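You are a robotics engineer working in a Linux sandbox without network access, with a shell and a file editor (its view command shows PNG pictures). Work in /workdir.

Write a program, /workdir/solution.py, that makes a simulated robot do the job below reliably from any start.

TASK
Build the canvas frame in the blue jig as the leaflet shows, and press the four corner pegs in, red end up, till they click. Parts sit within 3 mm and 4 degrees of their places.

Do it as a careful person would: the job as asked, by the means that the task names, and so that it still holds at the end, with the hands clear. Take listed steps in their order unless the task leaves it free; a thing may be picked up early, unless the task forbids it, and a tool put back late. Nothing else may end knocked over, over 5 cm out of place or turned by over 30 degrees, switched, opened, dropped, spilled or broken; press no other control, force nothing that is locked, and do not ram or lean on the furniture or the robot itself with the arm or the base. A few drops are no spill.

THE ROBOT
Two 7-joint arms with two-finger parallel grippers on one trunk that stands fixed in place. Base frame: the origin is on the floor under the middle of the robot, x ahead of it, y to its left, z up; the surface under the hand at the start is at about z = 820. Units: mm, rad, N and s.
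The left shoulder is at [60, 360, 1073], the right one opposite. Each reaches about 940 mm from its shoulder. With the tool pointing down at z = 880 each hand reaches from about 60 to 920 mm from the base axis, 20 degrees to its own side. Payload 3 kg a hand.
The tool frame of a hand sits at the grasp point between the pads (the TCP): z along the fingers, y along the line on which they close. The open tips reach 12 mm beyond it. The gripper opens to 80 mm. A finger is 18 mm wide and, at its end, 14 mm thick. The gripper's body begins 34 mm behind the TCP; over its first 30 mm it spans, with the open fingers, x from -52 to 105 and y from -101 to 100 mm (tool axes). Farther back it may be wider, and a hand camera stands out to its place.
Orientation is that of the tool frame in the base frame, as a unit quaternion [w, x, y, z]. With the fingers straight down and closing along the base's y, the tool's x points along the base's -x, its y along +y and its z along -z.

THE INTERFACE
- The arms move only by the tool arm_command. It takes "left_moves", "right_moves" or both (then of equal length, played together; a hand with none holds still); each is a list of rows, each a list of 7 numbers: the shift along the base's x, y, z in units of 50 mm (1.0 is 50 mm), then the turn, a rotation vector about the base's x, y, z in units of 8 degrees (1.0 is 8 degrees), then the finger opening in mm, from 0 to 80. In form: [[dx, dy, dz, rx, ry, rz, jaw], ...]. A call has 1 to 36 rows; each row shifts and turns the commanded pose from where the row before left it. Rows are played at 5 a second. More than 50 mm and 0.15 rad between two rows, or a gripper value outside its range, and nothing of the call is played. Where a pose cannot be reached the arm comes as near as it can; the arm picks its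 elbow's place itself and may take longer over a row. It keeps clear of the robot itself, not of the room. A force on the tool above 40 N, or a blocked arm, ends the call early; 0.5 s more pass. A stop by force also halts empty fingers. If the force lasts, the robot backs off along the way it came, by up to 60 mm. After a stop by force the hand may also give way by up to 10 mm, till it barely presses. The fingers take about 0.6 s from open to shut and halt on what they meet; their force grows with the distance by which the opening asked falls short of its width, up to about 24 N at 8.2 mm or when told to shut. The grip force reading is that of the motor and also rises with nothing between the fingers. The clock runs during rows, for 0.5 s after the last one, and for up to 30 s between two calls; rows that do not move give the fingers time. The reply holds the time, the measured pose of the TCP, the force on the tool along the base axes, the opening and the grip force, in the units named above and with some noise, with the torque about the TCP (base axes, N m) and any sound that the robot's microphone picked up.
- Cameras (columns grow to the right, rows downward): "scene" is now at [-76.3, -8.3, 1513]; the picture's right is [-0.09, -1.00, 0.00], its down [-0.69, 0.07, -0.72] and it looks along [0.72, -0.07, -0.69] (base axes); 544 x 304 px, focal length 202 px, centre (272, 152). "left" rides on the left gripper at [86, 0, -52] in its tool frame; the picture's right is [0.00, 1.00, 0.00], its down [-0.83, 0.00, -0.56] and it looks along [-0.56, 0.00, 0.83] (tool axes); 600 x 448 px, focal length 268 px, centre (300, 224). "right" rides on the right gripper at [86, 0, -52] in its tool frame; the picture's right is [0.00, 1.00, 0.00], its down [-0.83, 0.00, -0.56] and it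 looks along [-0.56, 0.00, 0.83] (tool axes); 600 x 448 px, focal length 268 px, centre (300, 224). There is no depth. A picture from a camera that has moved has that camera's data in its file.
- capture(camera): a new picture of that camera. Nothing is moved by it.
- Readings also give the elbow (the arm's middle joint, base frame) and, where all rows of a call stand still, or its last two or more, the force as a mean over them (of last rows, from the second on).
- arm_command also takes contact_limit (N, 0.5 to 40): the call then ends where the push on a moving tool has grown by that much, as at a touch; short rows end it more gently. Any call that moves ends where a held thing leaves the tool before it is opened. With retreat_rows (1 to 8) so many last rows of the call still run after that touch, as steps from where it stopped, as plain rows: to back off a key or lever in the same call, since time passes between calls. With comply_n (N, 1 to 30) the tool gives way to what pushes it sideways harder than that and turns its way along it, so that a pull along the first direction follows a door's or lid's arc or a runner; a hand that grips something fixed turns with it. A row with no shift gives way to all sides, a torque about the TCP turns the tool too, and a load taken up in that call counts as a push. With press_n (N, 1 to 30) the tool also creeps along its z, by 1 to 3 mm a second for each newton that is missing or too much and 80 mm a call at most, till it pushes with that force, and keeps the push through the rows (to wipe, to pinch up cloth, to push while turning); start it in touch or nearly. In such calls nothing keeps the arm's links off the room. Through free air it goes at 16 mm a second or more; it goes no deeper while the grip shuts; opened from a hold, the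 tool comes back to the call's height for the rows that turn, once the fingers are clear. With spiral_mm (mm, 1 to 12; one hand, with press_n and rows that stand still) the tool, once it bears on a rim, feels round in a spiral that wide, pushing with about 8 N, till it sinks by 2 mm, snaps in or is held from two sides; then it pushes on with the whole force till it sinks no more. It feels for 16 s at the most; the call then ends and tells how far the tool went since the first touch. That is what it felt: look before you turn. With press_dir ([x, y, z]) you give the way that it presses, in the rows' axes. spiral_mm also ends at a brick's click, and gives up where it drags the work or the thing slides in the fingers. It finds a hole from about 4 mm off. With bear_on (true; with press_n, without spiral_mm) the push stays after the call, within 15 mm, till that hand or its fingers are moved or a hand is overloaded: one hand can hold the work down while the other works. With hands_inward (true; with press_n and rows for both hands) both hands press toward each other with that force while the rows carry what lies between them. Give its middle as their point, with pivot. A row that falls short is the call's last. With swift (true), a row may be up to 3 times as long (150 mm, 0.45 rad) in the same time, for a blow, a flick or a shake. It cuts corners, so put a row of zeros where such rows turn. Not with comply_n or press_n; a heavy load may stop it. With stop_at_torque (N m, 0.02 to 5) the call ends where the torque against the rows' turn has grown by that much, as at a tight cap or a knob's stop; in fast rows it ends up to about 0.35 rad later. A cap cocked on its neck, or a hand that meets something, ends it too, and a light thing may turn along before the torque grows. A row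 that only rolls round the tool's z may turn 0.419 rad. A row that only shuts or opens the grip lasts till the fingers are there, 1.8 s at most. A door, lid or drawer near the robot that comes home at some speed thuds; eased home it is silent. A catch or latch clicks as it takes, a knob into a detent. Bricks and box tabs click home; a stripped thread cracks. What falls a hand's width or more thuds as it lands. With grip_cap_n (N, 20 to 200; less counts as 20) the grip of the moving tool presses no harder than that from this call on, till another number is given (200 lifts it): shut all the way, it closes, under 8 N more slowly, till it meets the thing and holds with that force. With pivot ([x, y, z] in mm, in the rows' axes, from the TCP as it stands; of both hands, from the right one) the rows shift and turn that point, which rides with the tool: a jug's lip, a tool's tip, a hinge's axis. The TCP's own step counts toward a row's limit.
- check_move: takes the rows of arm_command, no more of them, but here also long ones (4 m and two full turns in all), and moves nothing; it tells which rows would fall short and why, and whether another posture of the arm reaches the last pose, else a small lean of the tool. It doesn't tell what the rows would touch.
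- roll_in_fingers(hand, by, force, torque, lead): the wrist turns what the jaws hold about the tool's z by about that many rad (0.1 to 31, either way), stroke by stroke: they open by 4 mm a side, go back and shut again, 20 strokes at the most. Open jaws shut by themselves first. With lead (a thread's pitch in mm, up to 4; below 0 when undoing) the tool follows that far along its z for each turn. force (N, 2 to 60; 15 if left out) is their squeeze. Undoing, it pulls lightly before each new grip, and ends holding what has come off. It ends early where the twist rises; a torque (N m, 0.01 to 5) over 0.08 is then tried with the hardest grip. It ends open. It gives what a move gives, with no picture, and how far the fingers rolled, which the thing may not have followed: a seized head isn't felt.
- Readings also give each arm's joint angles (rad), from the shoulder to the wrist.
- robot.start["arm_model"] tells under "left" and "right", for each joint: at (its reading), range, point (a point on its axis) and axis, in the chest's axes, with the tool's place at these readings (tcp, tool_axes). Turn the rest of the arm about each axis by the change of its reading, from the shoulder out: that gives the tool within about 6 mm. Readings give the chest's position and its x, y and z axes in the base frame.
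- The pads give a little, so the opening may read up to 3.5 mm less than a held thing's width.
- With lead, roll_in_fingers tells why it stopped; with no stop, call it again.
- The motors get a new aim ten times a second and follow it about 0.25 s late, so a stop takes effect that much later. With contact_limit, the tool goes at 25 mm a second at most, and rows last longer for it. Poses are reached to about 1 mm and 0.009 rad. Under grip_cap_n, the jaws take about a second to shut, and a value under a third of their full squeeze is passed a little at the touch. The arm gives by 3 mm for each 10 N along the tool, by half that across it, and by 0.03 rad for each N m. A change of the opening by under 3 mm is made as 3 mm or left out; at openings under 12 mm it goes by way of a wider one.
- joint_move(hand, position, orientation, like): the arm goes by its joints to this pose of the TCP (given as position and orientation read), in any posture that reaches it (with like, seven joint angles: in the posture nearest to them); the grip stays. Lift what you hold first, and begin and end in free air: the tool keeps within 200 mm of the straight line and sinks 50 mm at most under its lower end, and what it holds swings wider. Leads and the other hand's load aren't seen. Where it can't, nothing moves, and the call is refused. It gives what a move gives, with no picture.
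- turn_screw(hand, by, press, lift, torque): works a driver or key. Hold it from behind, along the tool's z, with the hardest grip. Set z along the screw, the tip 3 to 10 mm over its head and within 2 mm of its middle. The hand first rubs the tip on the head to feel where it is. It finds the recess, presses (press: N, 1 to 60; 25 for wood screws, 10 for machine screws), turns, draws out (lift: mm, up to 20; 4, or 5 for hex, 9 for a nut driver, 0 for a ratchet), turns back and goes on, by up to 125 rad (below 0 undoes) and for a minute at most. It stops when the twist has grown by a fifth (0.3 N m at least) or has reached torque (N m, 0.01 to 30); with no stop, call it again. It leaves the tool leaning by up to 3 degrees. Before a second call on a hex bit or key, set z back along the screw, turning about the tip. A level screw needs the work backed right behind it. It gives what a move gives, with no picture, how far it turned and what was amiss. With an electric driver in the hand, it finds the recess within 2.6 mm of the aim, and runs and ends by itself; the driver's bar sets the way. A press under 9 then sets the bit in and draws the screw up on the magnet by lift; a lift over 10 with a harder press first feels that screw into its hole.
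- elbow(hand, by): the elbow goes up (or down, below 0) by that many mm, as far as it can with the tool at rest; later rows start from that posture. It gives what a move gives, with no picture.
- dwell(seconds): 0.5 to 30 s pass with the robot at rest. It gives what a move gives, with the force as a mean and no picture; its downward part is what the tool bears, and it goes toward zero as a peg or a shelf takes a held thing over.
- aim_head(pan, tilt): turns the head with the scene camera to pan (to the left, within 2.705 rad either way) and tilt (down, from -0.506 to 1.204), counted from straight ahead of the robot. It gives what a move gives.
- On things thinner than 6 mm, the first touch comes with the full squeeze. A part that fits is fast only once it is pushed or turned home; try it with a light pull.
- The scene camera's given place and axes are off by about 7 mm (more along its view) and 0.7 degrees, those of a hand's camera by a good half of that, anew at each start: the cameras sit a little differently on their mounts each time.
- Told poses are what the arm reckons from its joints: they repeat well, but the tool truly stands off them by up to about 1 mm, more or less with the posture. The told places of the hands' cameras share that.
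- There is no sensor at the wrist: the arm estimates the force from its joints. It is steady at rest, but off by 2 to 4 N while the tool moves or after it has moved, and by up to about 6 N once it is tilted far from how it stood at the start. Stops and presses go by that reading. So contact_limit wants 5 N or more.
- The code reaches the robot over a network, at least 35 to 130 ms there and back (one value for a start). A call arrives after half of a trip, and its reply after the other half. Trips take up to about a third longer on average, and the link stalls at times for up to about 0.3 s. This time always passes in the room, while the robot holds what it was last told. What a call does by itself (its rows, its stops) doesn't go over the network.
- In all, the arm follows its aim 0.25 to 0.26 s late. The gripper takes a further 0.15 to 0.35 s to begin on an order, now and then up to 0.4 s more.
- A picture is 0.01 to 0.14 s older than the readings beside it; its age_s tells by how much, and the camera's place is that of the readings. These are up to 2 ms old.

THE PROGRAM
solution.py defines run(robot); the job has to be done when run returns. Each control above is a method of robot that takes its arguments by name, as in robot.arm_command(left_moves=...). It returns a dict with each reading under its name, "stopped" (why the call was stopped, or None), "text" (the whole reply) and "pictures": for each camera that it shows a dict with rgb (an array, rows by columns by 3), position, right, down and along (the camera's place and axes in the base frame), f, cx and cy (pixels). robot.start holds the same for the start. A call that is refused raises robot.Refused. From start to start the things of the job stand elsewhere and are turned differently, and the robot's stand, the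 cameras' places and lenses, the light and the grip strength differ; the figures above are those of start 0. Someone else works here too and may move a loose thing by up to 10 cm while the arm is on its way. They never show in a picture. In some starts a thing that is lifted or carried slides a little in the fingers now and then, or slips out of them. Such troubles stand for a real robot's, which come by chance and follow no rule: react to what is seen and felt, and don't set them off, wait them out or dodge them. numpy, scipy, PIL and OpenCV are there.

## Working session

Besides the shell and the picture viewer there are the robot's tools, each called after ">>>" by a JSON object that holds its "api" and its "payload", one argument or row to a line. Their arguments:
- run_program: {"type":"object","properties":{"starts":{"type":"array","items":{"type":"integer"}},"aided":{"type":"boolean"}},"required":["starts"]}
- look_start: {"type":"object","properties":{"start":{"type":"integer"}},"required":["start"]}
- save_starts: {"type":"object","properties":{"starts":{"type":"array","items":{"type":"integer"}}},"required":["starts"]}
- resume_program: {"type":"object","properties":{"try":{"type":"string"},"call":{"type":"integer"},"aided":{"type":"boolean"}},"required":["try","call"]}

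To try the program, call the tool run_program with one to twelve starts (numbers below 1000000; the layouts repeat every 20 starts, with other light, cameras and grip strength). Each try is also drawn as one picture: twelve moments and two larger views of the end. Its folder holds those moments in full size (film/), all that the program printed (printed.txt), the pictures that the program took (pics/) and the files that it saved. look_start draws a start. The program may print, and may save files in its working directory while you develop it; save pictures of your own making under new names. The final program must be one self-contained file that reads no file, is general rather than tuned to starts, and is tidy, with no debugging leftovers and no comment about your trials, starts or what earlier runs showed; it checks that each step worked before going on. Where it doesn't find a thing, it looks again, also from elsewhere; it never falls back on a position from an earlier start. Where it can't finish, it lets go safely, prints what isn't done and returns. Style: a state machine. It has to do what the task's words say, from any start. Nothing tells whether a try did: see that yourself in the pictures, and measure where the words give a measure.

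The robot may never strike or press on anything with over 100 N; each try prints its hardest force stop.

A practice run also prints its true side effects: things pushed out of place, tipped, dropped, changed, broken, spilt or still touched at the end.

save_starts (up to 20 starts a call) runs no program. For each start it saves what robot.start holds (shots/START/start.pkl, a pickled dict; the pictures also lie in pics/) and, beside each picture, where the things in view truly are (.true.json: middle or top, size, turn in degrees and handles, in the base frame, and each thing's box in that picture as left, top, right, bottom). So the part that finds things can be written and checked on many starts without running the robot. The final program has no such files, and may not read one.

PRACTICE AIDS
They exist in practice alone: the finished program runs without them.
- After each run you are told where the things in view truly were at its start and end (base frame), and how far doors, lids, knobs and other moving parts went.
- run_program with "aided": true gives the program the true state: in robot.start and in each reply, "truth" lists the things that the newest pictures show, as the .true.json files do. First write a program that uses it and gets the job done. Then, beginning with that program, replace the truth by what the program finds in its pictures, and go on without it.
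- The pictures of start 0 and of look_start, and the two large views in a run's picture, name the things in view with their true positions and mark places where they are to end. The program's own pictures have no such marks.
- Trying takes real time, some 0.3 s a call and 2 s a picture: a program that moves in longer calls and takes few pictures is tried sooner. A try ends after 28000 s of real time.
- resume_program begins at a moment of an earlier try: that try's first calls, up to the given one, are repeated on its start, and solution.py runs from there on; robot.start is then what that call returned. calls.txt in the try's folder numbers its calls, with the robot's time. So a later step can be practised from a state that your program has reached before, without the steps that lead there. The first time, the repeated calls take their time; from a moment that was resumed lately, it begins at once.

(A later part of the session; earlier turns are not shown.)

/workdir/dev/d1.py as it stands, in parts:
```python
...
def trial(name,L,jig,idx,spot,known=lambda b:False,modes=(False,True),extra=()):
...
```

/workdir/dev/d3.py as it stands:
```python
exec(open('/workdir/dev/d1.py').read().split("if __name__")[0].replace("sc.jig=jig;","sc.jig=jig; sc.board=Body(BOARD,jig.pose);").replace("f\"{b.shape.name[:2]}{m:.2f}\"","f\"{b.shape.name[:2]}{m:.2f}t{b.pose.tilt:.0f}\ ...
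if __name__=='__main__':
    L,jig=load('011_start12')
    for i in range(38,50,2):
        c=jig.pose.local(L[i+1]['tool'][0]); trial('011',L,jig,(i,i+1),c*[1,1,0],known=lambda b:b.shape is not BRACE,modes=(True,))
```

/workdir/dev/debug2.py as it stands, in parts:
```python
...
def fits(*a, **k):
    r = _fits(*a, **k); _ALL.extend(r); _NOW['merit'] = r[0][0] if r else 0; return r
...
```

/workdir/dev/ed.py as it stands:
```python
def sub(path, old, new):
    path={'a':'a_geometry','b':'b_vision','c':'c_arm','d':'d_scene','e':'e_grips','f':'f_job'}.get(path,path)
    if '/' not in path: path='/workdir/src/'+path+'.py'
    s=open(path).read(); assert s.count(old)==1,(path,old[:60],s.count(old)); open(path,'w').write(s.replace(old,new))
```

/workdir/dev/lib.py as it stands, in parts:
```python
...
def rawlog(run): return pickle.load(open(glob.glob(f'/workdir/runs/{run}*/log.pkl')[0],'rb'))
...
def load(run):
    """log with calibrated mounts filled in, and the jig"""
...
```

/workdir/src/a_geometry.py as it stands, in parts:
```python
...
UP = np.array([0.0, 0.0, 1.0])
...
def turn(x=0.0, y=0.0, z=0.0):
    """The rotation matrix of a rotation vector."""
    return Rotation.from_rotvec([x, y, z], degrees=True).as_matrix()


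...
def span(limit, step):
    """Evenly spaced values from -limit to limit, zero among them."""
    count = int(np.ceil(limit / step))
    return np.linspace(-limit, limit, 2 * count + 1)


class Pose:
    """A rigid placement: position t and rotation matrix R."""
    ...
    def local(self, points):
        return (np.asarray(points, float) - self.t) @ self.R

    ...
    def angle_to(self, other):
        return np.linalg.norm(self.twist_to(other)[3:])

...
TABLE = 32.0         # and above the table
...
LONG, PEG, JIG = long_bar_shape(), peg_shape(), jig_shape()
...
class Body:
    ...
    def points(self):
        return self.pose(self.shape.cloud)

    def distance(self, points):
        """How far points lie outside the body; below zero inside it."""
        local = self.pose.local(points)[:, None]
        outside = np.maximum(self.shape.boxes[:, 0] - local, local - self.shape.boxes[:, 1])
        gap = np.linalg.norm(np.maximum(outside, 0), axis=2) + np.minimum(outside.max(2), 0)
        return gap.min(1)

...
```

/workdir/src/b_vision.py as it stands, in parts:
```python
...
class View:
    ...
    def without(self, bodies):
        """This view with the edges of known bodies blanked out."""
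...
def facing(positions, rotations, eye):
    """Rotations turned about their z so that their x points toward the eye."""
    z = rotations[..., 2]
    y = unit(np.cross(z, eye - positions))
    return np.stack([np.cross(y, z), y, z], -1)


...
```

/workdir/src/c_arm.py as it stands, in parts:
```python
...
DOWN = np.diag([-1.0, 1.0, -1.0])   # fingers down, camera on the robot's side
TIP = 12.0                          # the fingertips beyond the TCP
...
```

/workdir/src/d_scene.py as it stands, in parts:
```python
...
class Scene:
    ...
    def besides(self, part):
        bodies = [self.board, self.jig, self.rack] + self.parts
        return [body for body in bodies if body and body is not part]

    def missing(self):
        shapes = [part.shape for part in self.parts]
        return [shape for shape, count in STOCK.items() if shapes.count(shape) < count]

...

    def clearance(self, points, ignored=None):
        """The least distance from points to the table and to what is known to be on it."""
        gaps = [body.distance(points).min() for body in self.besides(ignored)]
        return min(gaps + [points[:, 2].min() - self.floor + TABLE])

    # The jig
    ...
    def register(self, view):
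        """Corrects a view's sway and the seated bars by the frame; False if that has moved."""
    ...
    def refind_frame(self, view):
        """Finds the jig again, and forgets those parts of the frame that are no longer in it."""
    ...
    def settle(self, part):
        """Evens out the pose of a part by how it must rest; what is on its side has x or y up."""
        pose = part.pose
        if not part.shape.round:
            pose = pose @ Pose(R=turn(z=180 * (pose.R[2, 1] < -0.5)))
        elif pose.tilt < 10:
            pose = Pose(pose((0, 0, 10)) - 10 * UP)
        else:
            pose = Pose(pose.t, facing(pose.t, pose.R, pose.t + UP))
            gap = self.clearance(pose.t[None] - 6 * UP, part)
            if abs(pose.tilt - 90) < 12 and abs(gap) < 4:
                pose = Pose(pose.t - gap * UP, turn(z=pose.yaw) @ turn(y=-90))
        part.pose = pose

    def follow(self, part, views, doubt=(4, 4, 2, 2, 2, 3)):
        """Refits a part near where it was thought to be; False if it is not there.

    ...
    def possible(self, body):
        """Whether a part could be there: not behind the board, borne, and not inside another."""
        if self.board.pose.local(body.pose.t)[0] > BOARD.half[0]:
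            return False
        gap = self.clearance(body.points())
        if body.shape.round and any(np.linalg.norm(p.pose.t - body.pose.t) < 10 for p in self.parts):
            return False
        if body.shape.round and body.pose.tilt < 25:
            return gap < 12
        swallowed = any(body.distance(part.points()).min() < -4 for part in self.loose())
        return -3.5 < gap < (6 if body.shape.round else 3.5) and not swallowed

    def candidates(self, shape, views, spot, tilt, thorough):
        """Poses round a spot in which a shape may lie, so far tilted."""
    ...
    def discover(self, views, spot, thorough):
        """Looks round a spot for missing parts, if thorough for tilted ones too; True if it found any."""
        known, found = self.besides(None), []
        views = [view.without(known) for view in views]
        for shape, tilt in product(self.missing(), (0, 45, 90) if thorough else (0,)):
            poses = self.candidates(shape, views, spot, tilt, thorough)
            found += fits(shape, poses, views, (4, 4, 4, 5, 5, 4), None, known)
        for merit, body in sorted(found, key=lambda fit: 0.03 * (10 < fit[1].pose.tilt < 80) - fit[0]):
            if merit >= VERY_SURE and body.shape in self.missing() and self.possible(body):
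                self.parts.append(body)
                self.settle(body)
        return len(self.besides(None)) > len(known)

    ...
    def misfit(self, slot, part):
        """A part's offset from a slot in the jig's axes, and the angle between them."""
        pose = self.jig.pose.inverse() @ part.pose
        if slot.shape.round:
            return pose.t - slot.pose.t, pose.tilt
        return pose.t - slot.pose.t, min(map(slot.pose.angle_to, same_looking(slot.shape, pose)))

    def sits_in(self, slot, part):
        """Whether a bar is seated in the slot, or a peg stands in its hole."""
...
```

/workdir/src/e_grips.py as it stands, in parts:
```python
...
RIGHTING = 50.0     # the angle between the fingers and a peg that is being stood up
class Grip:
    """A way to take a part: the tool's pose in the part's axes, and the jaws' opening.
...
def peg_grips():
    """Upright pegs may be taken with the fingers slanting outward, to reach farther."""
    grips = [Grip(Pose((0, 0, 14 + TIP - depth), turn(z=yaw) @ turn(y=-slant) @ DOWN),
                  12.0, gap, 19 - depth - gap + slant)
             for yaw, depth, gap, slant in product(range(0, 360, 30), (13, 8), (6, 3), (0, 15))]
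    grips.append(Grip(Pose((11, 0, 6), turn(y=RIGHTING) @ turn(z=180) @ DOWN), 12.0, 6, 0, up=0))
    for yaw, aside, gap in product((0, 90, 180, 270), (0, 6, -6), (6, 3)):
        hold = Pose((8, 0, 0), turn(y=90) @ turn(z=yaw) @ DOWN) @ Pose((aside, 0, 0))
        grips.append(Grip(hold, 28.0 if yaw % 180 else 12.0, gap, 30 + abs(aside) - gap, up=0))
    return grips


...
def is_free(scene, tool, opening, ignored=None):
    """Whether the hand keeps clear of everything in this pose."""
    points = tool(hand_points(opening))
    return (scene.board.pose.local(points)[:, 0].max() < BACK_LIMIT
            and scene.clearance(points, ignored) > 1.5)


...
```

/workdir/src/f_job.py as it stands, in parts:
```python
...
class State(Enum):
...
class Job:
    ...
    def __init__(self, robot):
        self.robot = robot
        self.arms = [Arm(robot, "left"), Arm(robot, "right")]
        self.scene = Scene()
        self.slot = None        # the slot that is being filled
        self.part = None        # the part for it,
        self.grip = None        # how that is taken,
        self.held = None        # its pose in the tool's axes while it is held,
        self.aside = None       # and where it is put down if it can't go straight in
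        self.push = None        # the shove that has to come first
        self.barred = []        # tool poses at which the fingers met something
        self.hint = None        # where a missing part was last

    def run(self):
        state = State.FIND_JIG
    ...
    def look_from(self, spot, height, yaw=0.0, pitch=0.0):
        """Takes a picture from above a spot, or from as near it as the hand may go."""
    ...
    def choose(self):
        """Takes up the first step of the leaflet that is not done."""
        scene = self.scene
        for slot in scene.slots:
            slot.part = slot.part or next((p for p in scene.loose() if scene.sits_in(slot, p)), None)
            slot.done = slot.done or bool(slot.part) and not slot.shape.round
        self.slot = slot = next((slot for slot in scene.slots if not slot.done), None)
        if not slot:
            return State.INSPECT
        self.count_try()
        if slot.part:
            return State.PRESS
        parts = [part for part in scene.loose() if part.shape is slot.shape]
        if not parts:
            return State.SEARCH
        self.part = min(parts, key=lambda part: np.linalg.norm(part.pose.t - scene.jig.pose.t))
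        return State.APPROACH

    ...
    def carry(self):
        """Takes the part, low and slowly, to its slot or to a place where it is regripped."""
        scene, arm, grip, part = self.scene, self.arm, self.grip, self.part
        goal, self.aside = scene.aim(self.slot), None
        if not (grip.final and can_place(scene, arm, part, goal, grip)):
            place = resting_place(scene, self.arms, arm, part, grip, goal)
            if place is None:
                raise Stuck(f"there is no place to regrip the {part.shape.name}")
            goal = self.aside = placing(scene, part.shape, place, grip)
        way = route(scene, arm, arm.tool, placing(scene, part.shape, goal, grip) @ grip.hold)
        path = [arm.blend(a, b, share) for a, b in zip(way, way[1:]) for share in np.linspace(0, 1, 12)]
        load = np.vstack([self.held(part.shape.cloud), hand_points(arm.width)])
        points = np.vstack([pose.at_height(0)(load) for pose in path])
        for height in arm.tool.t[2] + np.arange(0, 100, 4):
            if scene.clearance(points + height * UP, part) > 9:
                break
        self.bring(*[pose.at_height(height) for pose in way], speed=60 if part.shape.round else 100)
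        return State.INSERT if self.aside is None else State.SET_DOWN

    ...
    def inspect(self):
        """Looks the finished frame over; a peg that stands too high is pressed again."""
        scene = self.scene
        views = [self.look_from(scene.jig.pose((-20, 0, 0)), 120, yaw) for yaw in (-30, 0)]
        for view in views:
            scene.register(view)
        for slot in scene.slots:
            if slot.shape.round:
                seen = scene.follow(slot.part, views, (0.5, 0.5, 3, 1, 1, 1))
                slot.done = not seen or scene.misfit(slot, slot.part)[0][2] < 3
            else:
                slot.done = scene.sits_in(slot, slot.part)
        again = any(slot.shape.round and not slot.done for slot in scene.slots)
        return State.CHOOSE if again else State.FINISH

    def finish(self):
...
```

View /workdir/view/m.png

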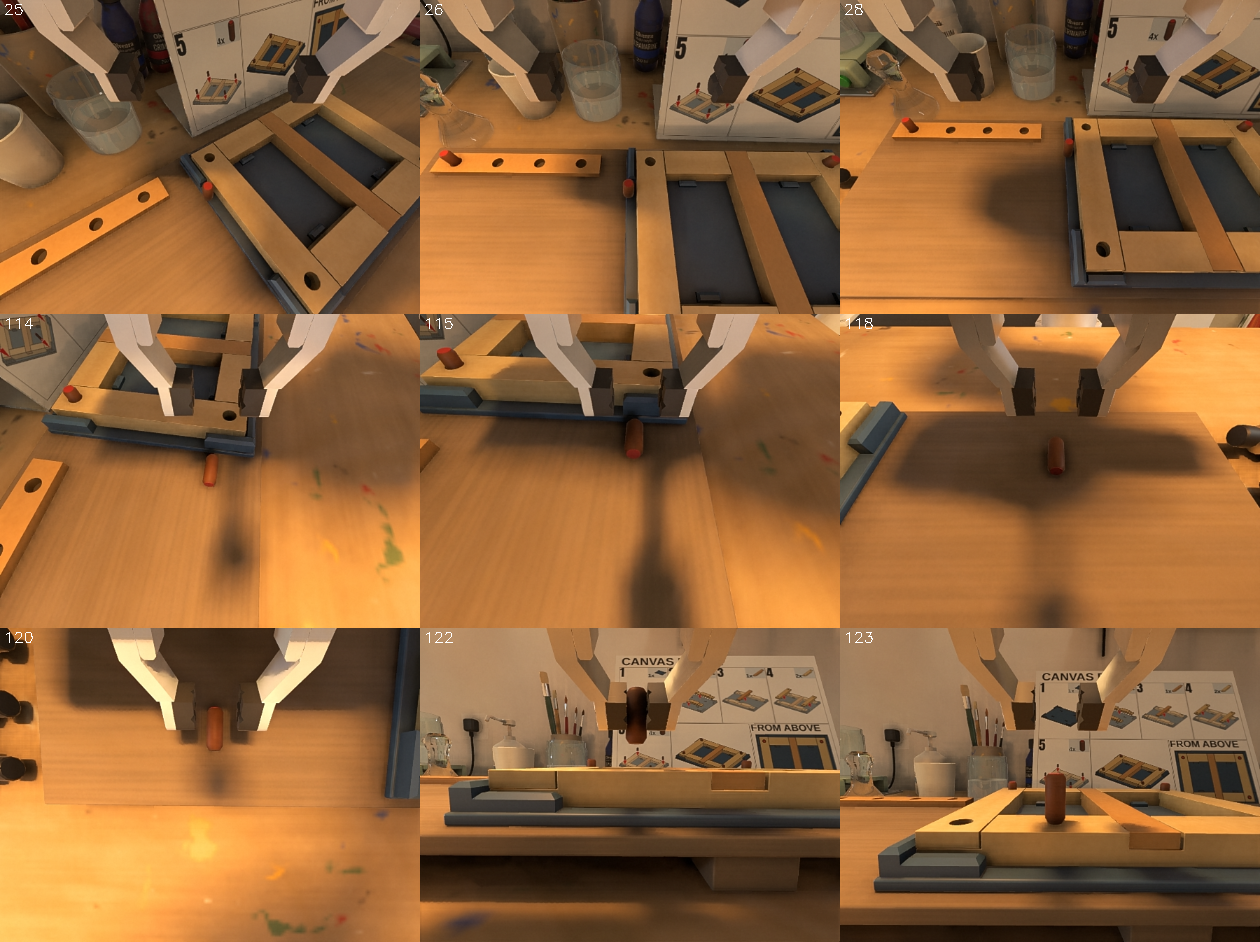

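```bash
cd /workdir/dev; python3 - <<'E'
from ed import sub
sub('d','''    def clearance(self, points, ignored=None):
        """The least distance from points to the table and to what is known to be on it."""
        gaps = [body.distance(points).min() for body in self.besides(ignored)]
        return min(gaps + [points[:, 2].min() - self.floor + TABLE])
''','''    def gaps(self, points, ignored=None):
        """How far points lie from the table and from what is known to be on it."""
        gaps = [body.distance(points) for body in self.besides(ignored)]
        return np.min(gaps + [points[:, 2] - self.floor + TABLE], axis=0)
''')
sub('d','''        pose = part.pose
        if not part.shape.round:
            pose = pose @ Pose(R=turn(z=180 * (pose.R[2, 1] < -0.5)))
        elif pose.tilt < 10:
            pose = Pose(pose((0, 0, 10)) - 10 * UP)
        else:
            pose = Pose(pose.t, facing(pose.t, pose.R, pose.t + UP))
            gap = self.clearance(pose.t[None] - 6 * UP, part)
            if abs(pose.tilt - 90) < 12 and abs(gap) < 4:
                pose = Pose(pose.t - gap * UP, turn(z=pose.yaw) @ turn(y=-90))
        part.pose = pose
''','''        pose = part.pose
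        if not part.shape.round:
            part.pose = pose @ Pose(R=turn(z=180 * (pose.R[2, 1] < -0.5)))
            return
        if pose.tilt < 10:
            part.pose = level = Pose(pose((0, 0, 10)) - 10 * UP)
        else:
            part.pose = Pose(pose.t, facing(pose.t, pose.R, pose.t + UP))
            level = Pose(pose.t, turn(z=part.pose.yaw) @ turn(y=-90))
        column = level.t - span(4, 0.25)[:, None] * UP
        sunk = self.gaps(column - np.abs(level.R[2]) @ PEG.half * UP, part) < 0
        if sunk.any() and not sunk[0] and part.pose.angle_to(level) < 20:
            part.pose = Pose(column[sunk.argmax() - 1], level.R)
''')
sub('d','gap = self.clearance(body.points())','gap = self.gaps(body.points()).min()')
sub('d','''        known, found = self.besides(None), []
        views = [view.without(known) for view in views]
        for shape, tilt in product(self.missing(), (0, 45, 90) if thorough else (0,)):
            poses = self.candidates(shape, views, spot, tilt, thorough)
            found += fits(shape, poses, views, (4, 4, 4, 5, 5, 4), None, known)
''','''        known, found = self.besides(None), []
        for shape in self.missing():
            alike = [body for body in known if body.shape.round or not shape.round]
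            rest = [view.without(alike) for view in views]
            for tilt in (0, 45, 90) if thorough else (0,):
                poses = self.candidates(shape, rest, spot, tilt, thorough)
                found += fits(shape, poses, rest, (4, 4, 4, 5, 5, 4), None, known)
''')
sub('e','scene.clearance(points, ignored) > 1.5','scene.gaps(points, ignored).min() > 1.5')
sub('f','scene.clearance(points + height * UP, part) > 9','scene.gaps(points + height * UP, part).min() > 9')
sub('e','''    grips = [Grip(Pose((0, 0, 14 + TIP - depth), turn(z=yaw) @ turn(y=-slant) @ DOWN),
                  12.0, gap, 19 - depth - gap + slant)
             for yaw, depth, gap, slant in product(range(0, 360, 30), (13, 8), (6, 3), (0, 15))]
    grips.append(Grip(Pose((11, 0, 6), turn(y=RIGHTING) @ turn(z=180) @ DOWN), 12.0, 6, 0, up=0))
''','''    grips = [Grip(Pose((11, 0, 6), turn(y=RIGHTING) @ turn(z=180) @ DOWN), 12.0, 6, 0, up=0)]
    styles = [(13, 0, 0), (8, 0, 0), (13, 15, 0), (13, 0, 5.5), (13, 0, -5.5)]
    for yaw, gap, (depth, slant, aside) in product(range(0, 360, 30), (6, 3), styles):
        hold = Pose((0, 0, 14 + TIP - depth), turn(z=yaw) @ turn(y=-slant) @ DOWN) @ Pose((aside, 0, 0))
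        grips.append(Grip(hold, 12.0, gap, 19 - depth - gap + slant + 3 * abs(aside)))
''')
sub('f','''        """Looks the finished frame over; a peg that stands too high is pressed again."""
        scene = self.scene
        views = [self.look_from(scene.jig.pose((-20, 0, 0)), 120, yaw) for yaw in (-30, 0)]
        for view in views:
            scene.register(view)
        for slot in scene.slots:
            if slot.shape.round:
                seen = scene.follow(slot.part, views, (0.5, 0.5, 3, 1, 1, 1))
                slot.done = not seen or scene.misfit(slot, slot.part)[0][2] < 3
            else:
                slot.done = scene.sits_in(slot, slot.part)
        again = any(slot.shape.round and not slot.done for slot in scene.slots)
        return State.CHOOSE if again else State.FINISH
''','''        """Looks the finished frame over; a peg that isn't seen to be home is pressed again."""
        scene, self.inspected = self.scene, True
        for x in (-40, 40):
            view = self.look_from(scene.jig.pose((x, 0, 0)), 120)
            if not scene.register(view):
                scene.refind_frame(view)
            for slot in scene.slots:
                if slot.shape.round and slot.part and slot.pose.t[0] * x > 0:
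                    seen = scene.follow(slot.part, [view], (0.5, 0.5, 3, 1, 1, 1))
                    slot.done = seen and scene.misfit(slot, slot.part)[0][2] < 3
        return State.CHOOSE
''')
sub('f','''            return State.INSPECT
''','''            return State.FINISH if self.inspected else State.INSPECT
''')
sub('f','''        self.hint = None        # where a missing part was last
''','''        self.hint = None        # where a missing part was last
        self.inspected = False
''')
E
cat > d4.py <<'E'
exec(open('/workdir/dev/d3.py').read().split("if __name__=='__main__':\n    L,jig=load('011_start12')")[0])
_,jig=load('011_start15'); L=rawlog('013_start15')
idx=[i for i in range(len(L)-1) if L[i]['tag']=='search' and L[i+1]['tag']=='search' and abs(Pose(*L[i]['tool']).yaw)>20]
for i in idx[:7]+idx[-1:]:
    c=jig.pose.local(L[i+1]['tool'][0])
    trial('013',L,jig,(i,i+1),c*[1,1,0],known=lambda b:b.shape is not PEG,modes=(True,))
L,jig=load('011_start8')
trial('8',L,jig,(14,15),(-15,265,0),known=lambda b:b.shape is not PEG,modes=(True,))
trial('8',L,jig,(7,8),(-15,-265,0),known=lambda b:b.shape is not PEG,modes=(True,))
L,jig=load('011_start12')
for i in range(38,60,2):
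    c=jig.pose.local(L[i+1]['tool'][0]); trial('011',L,jig,(i,i+1),c*[1,1,0],known=lambda b:b.shape is not PEG,modes=(True,))
E
python3 d4.py
```

```text
013 (3, 4) pe0.81t0X[-51  80  21] pe0.69t0X[ 69 234  18] /pe0.23t47X | 2s
013 (14, 15) pe0.87t0(0.6) pe0.87t0(2.5) pe0.87t0(2.8) pe0.65t37X[ 91 302   8] / | 1s
013 (25, 26) pe0.83t0X[ 44 127   6] pe0.89t17(4.2) /pe0.35t5X | 2s
013 (27, 28) pe0.85t0(1.2) pe0.65t0X[ 69 335  19] /pe0.39t135X | 2s
013 (29, 30) pe0.88t0(1.8) pe0.87t0(1.1) pe0.75t0(2.5) pe0.73t36X[ 42 131  26] / | 1s
013 (31, 32) pe0.76t0X[ 72 333  19] pe0.88t0(0.3) / | 2s
013 (33, 34) pe0.86t0(0.3) pe0.70t0X[ 71 336  17] pe0.68t0X[ 49 125   3] pe0.63t0X[ 61 326  27] / | 1s
013 (112, 113) pe0.85t0(0.6) pe0.64t0X[ 67 105  20] pe0.74t90(0.8) /pe0.36t123X | 2s
8 (14, 15) pe0.87t0(0.6) pe0.87t0(0.7) pe0.87t0(0.8) pe0.87t0(0.6) / | 1s
8 (7, 8) /pe0.14t10X | 1s
011 (38, 39) /pe0.26t7X | 1s
011 (40, 41) /pe0.27t18X | 1s
011 (42, 43) /pe0.23t138X | 1s
011 (44, 45) /pe0.22t88X | 1s
011 (46, 47) pe0.80t0(2.8) pe0.69t0X[ 74 182  16] /pe0.42t105X | 2s
011 (48, 49) /pe0.33t93X | 1s
011 (50, 51) /pe0.11t6X | 1s
011 (52, 53) pe0.87t0(0.9) pe0.87t0(0.8) pe0.85t0(0.7) pe0.71t38X[ 77 240  21] / | 1s
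011 (54, 55) pe0.73t0X[ 71 239  14] pe0.68t0X[ 72 188  14] /pe0.25t8X | 2s
011 (56, 57) pe0.87t0(1.1) pe0.86t0(0.7) pe0.86t0(0.8) pe0.83t0(1.4) / | 1s
011 (58, 59) pe0.81t0(2.1) pe0.75t0(3.9) pe0.67t0(1.1) /pe0.13t7X | 2s
```

```bash
cd /workdir; wc -l src/*.py; cat src/a_geometry.py src/b_vision.py
```

```text
  255 src/a_geometry.py
  279 src/b_vision.py
  105 src/c_arm.py
  298 src/d_scene.py
  201 src/e_grips.py
  445 src/f_job.py
 1583 total
"""Builds the canvas frame in its jig and presses the four corner pegs home.

The hand cameras find each thing by fitting a model of its edges to their
pictures. A state machine then takes the parts in the leaflet's order, checks
every step by sight and by touch, and goes back a step where one has failed.
Lengths are in mm, forces in N, and angles in degrees unless they are called rad.
"""
from copy import copy
from enum import Enum, auto
from itertools import product

import cv2
import numpy as np
from scipy.spatial.transform import Rotation

UP = np.array([0.0, 0.0, 1.0])


# ---------------------------------------------------------------- geometry

def unit(vectors):
    return vectors / np.maximum(np.linalg.norm(vectors, axis=-1, keepdims=True), 1e-9)


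def turn(x=0.0, y=0.0, z=0.0):
    """The rotation matrix of a rotation vector."""
    return Rotation.from_rotvec([x, y, z], degrees=True).as_matrix()


def rotation_vector(matrix):
    return Rotation.from_matrix(matrix).as_rotvec(degrees=True)


def angle_between(a, b):
    return np.degrees(np.arccos(np.clip(unit(a) @ unit(b), -1.0, 1.0)))


def ramp(values, low, high):
    """0 up to low, 1 from high on, and a straight line between."""
    return np.clip((values - low) / (high - low), 0, 1)


def grid(*axes):
    return np.stack(np.meshgrid(*axes, indexing="ij"), -1).reshape(-1, len(axes))


def span(limit, step):
    """Evenly spaced values from -limit to limit, zero among them."""
    count = int(np.ceil(limit / step))
    return np.linspace(-limit, limit, 2 * count + 1)


class Pose:
    """A rigid placement: position t and rotation matrix R."""

    def __init__(self, t=(0.0, 0.0, 0.0), R=None):
        self.t = np.array(t, float)
        self.R = np.eye(3) if R is None else R

    def __call__(self, points):
        return np.asarray(points, float) @ self.R.T + self.t

    def __matmul__(self, other):
        return Pose(self(other.t), self.R @ other.R)

    def local(self, points):
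        return (np.asarray(points, float) - self.t) @ self.R

    def inverse(self):
        return Pose(-self.t @ self.R, self.R.T)

    def shifted(self, shift):
        return Pose(self.t + shift, self.R)

    def at_height(self, z):
        return Pose((self.t[0], self.t[1], z), self.R)

    def nudged(self, twist):
        """This pose after a shift and a turn in its own axes."""
        return self @ Pose(twist[:3], turn(*twist[3:]))

    def twist_to(self, other):
        return np.r_[self.local(other.t), rotation_vector(self.R.T @ other.R)]

    def angle_to(self, other):
        return np.linalg.norm(self.twist_to(other)[3:])

    @property
    def yaw(self):
        """How far the y axis is turned about the vertical."""
        return np.degrees(np.arctan2(-self.R[0, 1], self.R[1, 1]))

    @property
    def tilt(self):
        return angle_between(self.R[:, 2], UP)


# ------------------------------------------------------------------ shapes

def box(x, y, z):
    """The low and the high corner of a box that spans three ranges."""
    return np.sort(np.array([x, y, z], float), axis=1).T


def line(a, b, step=3.0):
    """Samples (point, direction) along a straight edge, short of its ends."""
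    a, b = np.array(a, float), np.array(b, float)
    length = np.linalg.norm(b - a)
    count = max(1, round((length - 2.0) / step))
    along = 1.0 + (np.arange(count) + 0.5) / count * (length - 2.0)
    way = (b - a) / length
    return np.hstack([a + along[:, None] * way, np.tile(way, (count, 1))])


def rectangle(x, y, z, step=3.0):
    """Samples of a level rectangle, anticlockwise as seen from above."""
    (x0, x1), (y0, y1) = sorted(x), sorted(y)
    corners = [(x0, y0, z), (x1, y0, z), (x1, y1, z), (x0, y1, z)]
    return np.vstack([line(corners[k - 1], corners[k], step) for k in range(4)])


def arc(x, z, radius, count, start=0.0, end=360.0):
    """Samples of a level arc round (x, 0, z)."""
    a = np.radians(start + (np.arange(count) + 0.5) / count * (end - start))
    way, zero = np.sign(end - start), np.zeros(count)
    return np.stack([x + radius * np.cos(a), radius * np.sin(a), z + zero,
                     -way * np.sin(a), way * np.cos(a), zero], 1)


class Shape:
    """What a thing looks like, in its own axes.

    boxes make up its bulk and edges are samples of all its edges; the main ones
    are those along x, or round the top of a peg. outline holds the samples that
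    stand out from above, and flank those that do so when y points up. Seen from
    there, the side that has more of the tint (weights of red, green and blue)
    lies to their left. A shape without an outline is round about its z.
    """

    def __init__(self, name, boxes, edges, outline=None, tint=None, flank=None):
        self.name = name
        self.boxes = np.array(boxes)
        self.edges = np.vstack(edges)
        self.round = outline is None
        self.outline = None if self.round else np.vstack(outline).astype(np.float32)
        self.flank = flank and np.vstack(flank).astype(np.float32)
        self.tint = tint
        self.main = self.edges[:, 2] > 13 if self.round else np.abs(self.edges[:, 3]) > 0.999
        self.half = np.abs(self.boxes).max(axis=(0, 1))
        self.cloud = np.vstack([
            grid(*[np.linspace(lo, hi, 2 + int((hi - lo) / 7)) for lo, hi in b.T])
            for b in self.boxes])


def bar_shape(name, half_width, profile, slabs, tops, holes):
    """A bar along x: its side profile, the slabs in it, its top faces and its holes."""
    y = (-half_width, half_width)
    edges, flank = [arc(x, z, 6.3, 20) for x, z in holes], []
    for (x0, z0), (x1, z1) in zip(profile, profile[1:] + profile[:1]):
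        edges.append(line((x0, y[0], z0), (x0, y[1], z0), 2.0))
        edges += [line((x0, side, z0), (x1, side, z1)) for side in y]
        flank.append(line((x1, y[1], z1), (x0, y[1], z0), 9.0 if z0 == z1 else 3.0))
    outline = [rectangle(x, y, z, 9.0) for x, z in tops]
    outline += [arc(x, z, 6.3, 8, 360.0, 0.0) for x, z in holes]
    return Shape(name, [box(x, y, z) for x, z in slabs], edges, outline, (0.4, 0.6, 0.0), flank)


def long_bar_shape():
    half = [(120, -9), (120, 0), (87.3, 0), (87.3, 9), (13.6, 9), (13.6, 0)]
    return bar_shape(
        "long bar", 16.0, half + [(-x, z) for x, z in half[::-1]],
        slabs=[((-120, 120), (-9, 0)), ((13.6, 87.3), (-9, 9)), ((-87.3, -13.6), (-9, 9))],
        tops=[((s * a, s * b), z) for s in (1, -1) for a, b, z in ((13.6, 87.3, 9), (87.3, 120, 0))],
        holes=[(104, 0), (-104, 0)])


def cross_bar_shape(name, half_width, holes):
    half = [(57.5, -9), (57.5, 0), (90, 0), (90, 9)]
    return bar_shape(
        name, half_width, half + [(-x, z) for x, z in half[::-1]],
        slabs=[((-90, 90), (0, 9)), ((-57.5, 57.5), (-9, 9))],
        tops=[((-90, 90), 9)], holes=holes)


def peg_shape():
    """A peg along z, with the red end at the top."""
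    sides = [line((0, y, -10), (0, y, 11.5), 2.0) for y in (-6, 6)]
    bulk = [box((-3.5, 3.5), (-6, 6), (-14, 14)), box((-6, 6), (-3.5, 3.5), (-10, 10))]
    return Shape("peg", bulk, sides + [arc(0, 14, 4.8, 16), arc(0, -14, 4.2, 12)])


def jig_shape():
    """The jig, from the middle of its floor; the long bars lie along its y."""
    plate = ((-102, 102), (-132, 132))
    boxes = [box(*plate, (-FLOOR, 0))]
    edges = [rectangle(*plate, 0), rectangle(*plate, -FLOOR)]
    stops = [((55, 100), (120.6, 130.3), 13.0, 2.5), ((90.6, 100), (85, 120.5), 8.3, 2.5),
             ((50.5, 57.3), (50.5, 70), 6.3, 1.6)]
    for sx, sy, (x, y, top, bevel) in product((1, -1), (1, -1), stops):
        x, y, inset = sx * np.array(x), sy * np.array(y), np.array([bevel, -bevel])
        boxes.append(box(x, y, (0, top)))
        edges += [rectangle(x, y, 0), rectangle(x, y, top - 2.8),
                  rectangle(x + sx * inset, y + sy * inset, top)]
    return Shape("jig", boxes, edges, [rectangle(*plate, -1.0, 14.0)], (-0.6, 0.0, 0.6))


def slab_shape(name, half_x, half_y, z):
    top = ((-half_x, half_x), (-half_y, half_y))
    edges = [rectangle(*top, z[1]), rectangle(*top, z[1] - 9)]
    return Shape(name, [box(*top, z)], edges, edges)


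FLOOR = 6.0          # the jig's floor above the board
TABLE = 32.0         # and above the table
BOARD = slab_shape("board", 112, 400, (-TABLE, -FLOOR))
RACK = slab_shape("peg rack", 14, 102, (-FLOOR, 9 - FLOOR))
LONG, PEG, JIG = long_bar_shape(), peg_shape(), jig_shape()
SHORT = cross_bar_shape("short bar", 16.0, [(74, 9), (-74, 9)])
BRACE = cross_bar_shape("cross brace", 13.0, [])


class Body:
    """A pose that is being estimated, with the shape of the thing if it is one.

    prior is where it was thought to be, and doubt says by how much that may be
    off, along and about its own axes.
    """

    def __init__(self, shape, pose, doubt=None):
        self.shape = shape
        self.expect(pose, doubt)

    def expect(self, pose, doubt):
        self.pose = self.prior = pose
        self.doubt = None if doubt is None else np.array(doubt, float)

    def points(self):
        return self.pose(self.shape.cloud)

    def distance(self, points):
        """How far points lie outside the body; below zero inside it."""
        local = self.pose.local(points)[:, None]
        outside = np.maximum(self.shape.boxes[:, 0] - local, local - self.shape.boxes[:, 1])
        gap = np.linalg.norm(np.maximum(outside, 0), axis=2) + np.minimum(outside.max(2), 0)
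        return gap.min(1)

    def hides(self, points, eye):
        """Which points the body hides from the eye."""
        local = self.pose.local(points)[:, None]
        ray = self.pose.local(eye) - local
        ray[np.abs(ray) < 1e-6] = 1e-6
        a = (self.shape.boxes[:, 0] + 0.4 - local) / ray
        b = (self.shape.boxes[:, 1] - 0.4 - local) / ray
        enter, leave = np.minimum(a, b).max(2), np.maximum(a, b).min(2)
        return (np.maximum(enter, 0) < np.minimum(leave, 1)).any(1)


# ------------------------------------------------------------------ seeing

MOUNT_DOUBT = (5.0, 5.0, 5.0, 0.6, 0.6, 0.6)
ARM_DOUBT = (0.4, 0.4, 0.4, 0.08, 0.08, 0.08)


class View:
    """A picture from a hand camera, and where it was taken.

    The camera stands at its told place, corrected by the hand's mount and by
    a sway of this one picture. Both are estimated along with the things.
    """

    def __init__(self, picture, tool, opening, mount):
        self.rgb = picture["rgb"].astype(np.float32)
        self.smooth = cv2.GaussianBlur(self.rgb, (0, 0), 0.7)
        red, green, _ = cv2.split(cv2.GaussianBlur(self.rgb, (0, 0), 1.0) + 5)
        self.redness = np.log(red / green)
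        self.f = picture["f"]
        self.centre = np.array([picture["cx"] - 0.5, picture["cy"] - 0.5])
        axes = np.array([picture["right"], picture["down"], picture["along"]]).T
        self.told = Pose(tool.t, Rotation.from_matrix(axes).as_matrix())
        self.tool, self.opening, self.mount = tool, opening, mount
        self.sway = Body(None, Pose(), ARM_DOUBT)
        self.fields = {}
        self.clear = self.clear_pixels()

    @property
    def pose(self):
        return self.told @ self.mount.pose @ self.sway.pose

    def project(self, points):
        seen = self.pose.local(points)
        return seen[:, :2] / np.maximum(seen[:, 2:], 1.0) * self.f + self.centre

    def clear_pixels(self):
        """Which pixels show something other than the hand itself."""
        clear = np.zeros(self.rgb.shape[:2], np.uint8)
        clear[4:-4, 4:-4] = 1
        w, margin = self.opening / 2, 1.0 if self.mount.doubt is None else 5.0
        pad = [(w, 12), (w + 14, 12), (w + 16, -8), (w, -9)]
        stem = [(w + 6, -8), (w + 16, -6), (w + 28, -32), (w + 8, -32)]
        pieces = [[(x, s * y, z) for x in (-9, 9) for y, z in piece]
                  for s in (1, -1) for piece in (pad, stem)]
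        pieces.append([(x, y, -34) for x in (-20, 20) for y in (-100, 100)])
        for piece in pieces:
            swollen = (np.array(piece)[:, None] + margin * grid(*[(-1, 1)] * 3)).reshape(-1, 3)
            corners = self.project(self.tool(swollen)).astype(np.int32)
            cv2.fillConvexPoly(clear, cv2.convexHull(corners), 0)
        return clear.astype(bool)

    def without(self, bodies):
        """This view with the edges of known bodies blanked out."""
        blank = np.zeros(self.clear.shape, np.uint8)
        for body in bodies:
            points = body.pose(Match(body, self, bodies, 1.0).local)
            radii = (5.0 if body.shape.round else 2.0) * self.f / self.pose.local(points)[:, 2]
            for (u, v), radius in zip(np.rint(self.project(points)), radii):
                cv2.circle(blank, (int(u), int(v)), round(radius + 0.5), 1, -1)
        view = copy(self)
        view.clear, view.fields = self.clear & (blank == 0), {}
        return view

    def red_spots(self, count):
        """The directions in which the picture has its most striking red spots."""
        rise = cv2.GaussianBlur(self.redness, (0, 0), 3) - cv2.GaussianBlur(self.redness, (0, 0), 9)
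        peaks = (rise == cv2.dilate(rise, np.ones((9, 9)))) & (self.redness > 0.5) & self.clear
        pixels = np.argwhere(peaks)[np.argsort(-rise[peaks])[:count], ::-1]
        return np.c_[(pixels - self.centre) / self.f, np.ones(len(pixels))] @ self.pose.R.T

    def shows(self, points):
        rows, columns = self.clear.shape
        u, v = np.rint(self.project(points)).T
        clear = self.clear[v.clip(0, rows - 1).astype(int), u.clip(0, columns - 1).astype(int)]
        return clear & (self.pose.local(points)[:, 2] > 25)

    def field(self, tint, blur):
        """Arrows across the picture's edges toward the tint, spread by blur pixels."""
        if (tint, None) not in self.fields:
            level = np.log(cv2.GaussianBlur(self.rgb, (0, 0), 1.0) + 12) @ np.float32(tint)
            dx, dy = (cv2.Sobel(level, cv2.CV_32F, *d) / 8 for d in ((1, 0), (0, 1)))
            size = np.hypot(dx, dy) + 1e-6
            thin = cv2.Canny(np.int16(dx * 8000), np.int16(dy * 8000), 80, 120, L2gradient=True)
            sharp = ramp(size - cv2.GaussianBlur(size, (0, 0), 3), 0.003, 0.015)
            weight = (thin > 0) * self.clear * sharp / size
            self.fields[tint, None] = np.float32(np.dstack([dx * weight, dy * weight]))
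        if (tint, blur) not in self.fields:
            arrows = cv2.GaussianBlur(self.fields[tint, None], (0, 0), blur) * (2.5 * blur)
            arrows /= np.maximum(np.linalg.norm(arrows, axis=2, keepdims=True), 1)
            self.fields[tint, blur] = np.dstack([arrows, self.clear.astype(np.float32)])
        return self.fields[tint, blur]

    def nearest_edges(self, pixels, normals, reach):
        """How far along each normal the best edge within reach lies, and its contrast."""
        steps = np.arange(-reach - 1, reach + 1.01, 0.25)
        track = pixels[:, None] + normals[:, None] * steps[:, None]
        beside = (normals[:, ::-1] * (1, -1))[:, None]
        colours = sum(cv2.remap(self.smooth, np.float32(track + k * beside), None, cv2.INTER_CUBIC)
                      for k in (-1, 0, 1)) / 3
        contrast = np.linalg.norm(colours[:, 4:] - colours[:, :-4], axis=2)
        contrast /= np.sqrt(colours.mean(axis=(1, 2)) + 10)[:, None]
        offsets = steps[3:-3]
        before, here, after = contrast[:, :-2], contrast[:, 1:-1], contrast[:, 2:]
        merit = ((here >= before) & (here > after)) * here * np.exp(-(offsets / reach) ** 2)
        best = np.arange(len(merit)), merit.argmax(1)
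        a, b, c = before[best], here[best], after[best]
        between = 0.125 * (a - c) / np.minimum(a - 2 * b + c, -1e-6)
        return offsets[best[1]] + between.clip(-0.25, 0.25), b * (merit[best] > 0)


def facing(positions, rotations, eye):
    """Rotations turned about their z so that their x points toward the eye."""
    z = rotations[..., 2]
    y = unit(np.cross(z, eye - positions))
    return np.stack([np.cross(y, z), y, z], -1)


class Match:
    """The edge samples of a body that a view should show, and the edges found by them."""

    def __init__(self, body, view, others, reach):
        self.body, self.view = body, view
        eye, pose = view.pose.t, body.pose
        if body.shape.round:
            pose = Pose(pose.t, facing(pose.t, pose.R, eye))
        points, ways = pose(body.shape.edges[:, :3]), body.shape.edges[:, 3:] @ pose.R.T
        keep = np.flatnonzero(view.shows(points))
        for screen in [Body(body.shape, pose)] + [b for b in others if b is not body]:
            keep = keep[~screen.hides(points[keep], eye)]
        points, self.kept = points[keep], keep
        self.local = body.pose.local(points)
        pixels = view.project(points)
        self.normals = unit(view.project(points + 0.1 * ways[keep]) - pixels)[:, ::-1] * (1, -1)
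        self.offsets, contrast = (view.nearest_edges(pixels, self.normals, reach)
                                  if len(keep) else np.zeros((2, 0)))
        self.found = pixels + self.normals * self.offsets[:, None]
        self.weights = ramp(contrast, 0.25, 1.25)
        self.borne = self.weights * np.exp(-(self.offsets / 0.9) ** 2)

    def equations(self):
        """The misses in pixels, and each unknown's effect on them."""
        camera, points = self.view.pose, self.body.pose(self.local)
        seen = camera.local(points)
        misses = ((self.view.project(points) - self.found) * self.normals).sum(1)
        inward = -(self.normals * seen[:, :2]).sum(1) / seen[:, 2]
        pull = np.c_[self.normals, inward] * (self.view.f / seen[:, 2:]) @ camera.R.T

        def effect(pose):
            moment = np.radians(np.cross(points - pose.t, pull))
            return np.hstack([pull @ pose.R, moment @ pose.R])

        of_camera = -effect(camera)
        return misses, [(self.body, effect(self.body.pose)),
                        (self.view.mount, of_camera), (self.view.sway, of_camera)]


def adjust(bodies, views, free, screens=(), reaches=(4, 3, 2, 1.5, 1.5)):
    """Moves the free poses till the edges of the bodies lie on those of the pictures."""
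    slot = {id(body): slice(6 * k, 6 * k + 6) for k, body in enumerate(free)}
    firmness = np.concatenate([body.doubt for body in free]) ** -2.0
    others = list(bodies) + list(screens)
    for reach in reaches:
        matches = [Match(body, view, others, reach) for body in bodies for view in views]
        for _ in range(3):
            normal = np.diag(firmness)
            slope = firmness * np.concatenate([b.prior.twist_to(b.pose) for b in free])
            for match in matches:
                misses, effects = match.equations()
                weights = match.weights / (1 + (misses / (0.3 * reach)) ** 2)
                effects = [(slot[id(b)], e) for b, e in effects if id(b) in slot]
                for rows, a in effects:
                    slope[rows] += a.T @ (weights * misses)
                    for columns, b in effects:
                        normal[rows, columns] += a.T @ (weights[:, None] * b)
            step = -np.linalg.solve(normal, slope)
            for body in free:
                body.pose = body.pose.nudged(step[slot[id(body)]])


def support(body, views, screens=()):
    """The share of the visible edges that the pictures bear out; both kinds must do well."""
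    matches = [Match(body, view, screens, 2.0) for view in views]
    borne = np.concatenate([m.borne for m in matches])
    kept = np.concatenate([m.kept for m in matches])
    shares = [borne[kind[kept]].sum() / max(kind[kept].sum(), 0.08 * kind.sum())
              for kind in (body.shape.main, ~body.shape.main)]
    return np.sqrt(shares[0] * shares[1])


def in_camera(view, t, R, points):
    """The x, y and z of points in a view's axes, one row for each of many poses."""
    t, R = np.float32(view.pose.local(t)), np.float32(view.pose.R.T @ R)
    return [R[:, k] @ np.float32(points).T + t[:, k:k + 1] for k in range(3)]


def sample(view, image, x, y, z):
    """An image's values where points in the view's axes appear."""
    scale = np.float32(view.f) / np.maximum(z, 1)
    cx, cy = np.float32(view.centre)
    return cv2.remap(image, x * scale + cx, y * scale + cy, cv2.INTER_LINEAR)


def outline_votes(shape, view, t, R, blur):
    """How much of an outline lies on edges of its tint, and how much of it is in view."""
    outline = shape.flank if R[0, 2, 1] > 0.9 else shape.outline
    x, y, z = in_camera(view, t, R, outline[:, :3])
    dx, dy, dz = in_camera(view, np.tile(view.pose.t, (len(t), 1)), R, outline[:, 3:])
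    dx, dy = dx * z - x * dz, dy * z - y * dz
    arrows = sample(view, view.field(shape.tint, blur), x, y, z)
    across = (arrows[..., 0] * dy - arrows[..., 1] * dx) / (np.hypot(dx, dy) + 1e-6)
    return (across * arrows[..., 2]).mean(1), arrows[..., 2].mean(1)


def peg_votes(view, t, R, blur):
    """The same for a peg: it is redder than what lies round it, and only its top is bright red.

    The lower part of an upright peg doesn't count, as it may stand in a hole.
    """
    rim = np.array([(0, 6 * s, z, 0, s, 0) for s in (1, -1) for z in (-8, -3, 2, 6, 10)]
                   + [(-4 * s, y, 14 * s, -0.7 * s, 0, 0.7 * s) for s in (1, -1) for y in (-2, 2)])
    margin = (0.5 + 0.4 * blur) * rim[:, 3:]
    face = [(0, -2.5, 14), (0, 0, 14), (0, 2.5, 14), (6, 0, 6), (6, 0, 2)]
    upright = R[:, 2:, 2] > 0.9
    R = facing(t, R, view.pose.t)
    frontal = (R[..., 2] * unit(view.pose.t - t)).sum(1)
    R = R * np.where(frontal[:, None] > 0, (1, 1, 1), (1, -1, -1))[:, None]
    image = np.dstack([view.redness, np.float32(view.clear)])
    inner, outer, end = (sample(view, image, *in_camera(view, t, R, points))
                         for points in (rim[:, :3] - margin, rim[:, :3] + margin, face))
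    shown = inner[..., 1] * outer[..., 1] * ~(upright & (rim[:, 2] < 0))
    contrast = np.tanh((inner - outer)[..., 0] / 0.12) * ramp(inner[..., 0], 0.42, 0.56)
    top, flank = (part.mean(1) for part in np.split(ramp(end[..., 0], 0.8, 1.1), [3], axis=1))
    weight = 0.8 * np.clip(2.5 * frontal, -1, 1) * end[:, :3, 1].mean(1)
    stray = flank + 2 * ramp(outer[..., 0], 0.8, 1.1).mean(1)
    votes = (contrast * shown).mean(1) + weight * top - stray
    return votes, shown.mean(1) + np.maximum(weight, 0)


def likeness(shape, views, positions, rotations, blur):
    """For many poses at once, how well the pictures agree with the shape, from 0 to 1."""
    votes = np.zeros((2, len(positions)))
    for view, start in product(views, range(0, len(positions), 4000)):
        chunk = slice(start, start + 4000)
        t, R = positions[chunk], rotations[chunk]
        votes[:, chunk] += (peg_votes(view, t, R, blur) if shape.round
                            else outline_votes(shape, view, t, R, blur))
    return votes[0] / (votes[1] + 0.15 * len(views))


def offspring(pose, twists):
    """The positions and rotations of a pose under many twists."""
    turns = Rotation.from_rotvec(twists[:, 3:], degrees=True).as_matrix()
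    return pose(twists[:, :3]), pose.R @ turns


def search(shape, views, seeds, scatter, count=4, blur=4.0):
    """The likeliest distinct poses of a shape, grown from seeds (positions, rotations).

    scatter is how far, along and about its own axes, a seed may lie from the truth.
    """
    positions, rotations = seeds
    merit = likeness(shape, views, positions, rotations, blur)
    ends = rotations @ (shape.half * np.eye(3)[shape.half.argmax()])
    dice, found = np.random.default_rng(0), []
    while len(found) < count and (merit > 0.02).any():
        k = merit.argmax()
        pose = Pose(positions[k], rotations[k])
        apart = np.minimum(*(np.linalg.norm(ends + s * ends[k], axis=1) for s in (1, -1)))
        merit[np.linalg.norm(positions - pose.t, axis=1) + apart < 0.12 * shape.half.max() + 4] = 0
        for size in (1.0, 0.8, 0.6, 0.45, 0.3, 0.2):
            twists = dice.normal(size=(250, 6)) * scatter * size
            twists[0] = 0
            t, R = offspring(pose, twists)
            k = likeness(shape, views, t, R, max(1.0, round(blur * size))).argmax()
            pose = Pose(t[k], R[k])
        found.append(pose)
    return found
```

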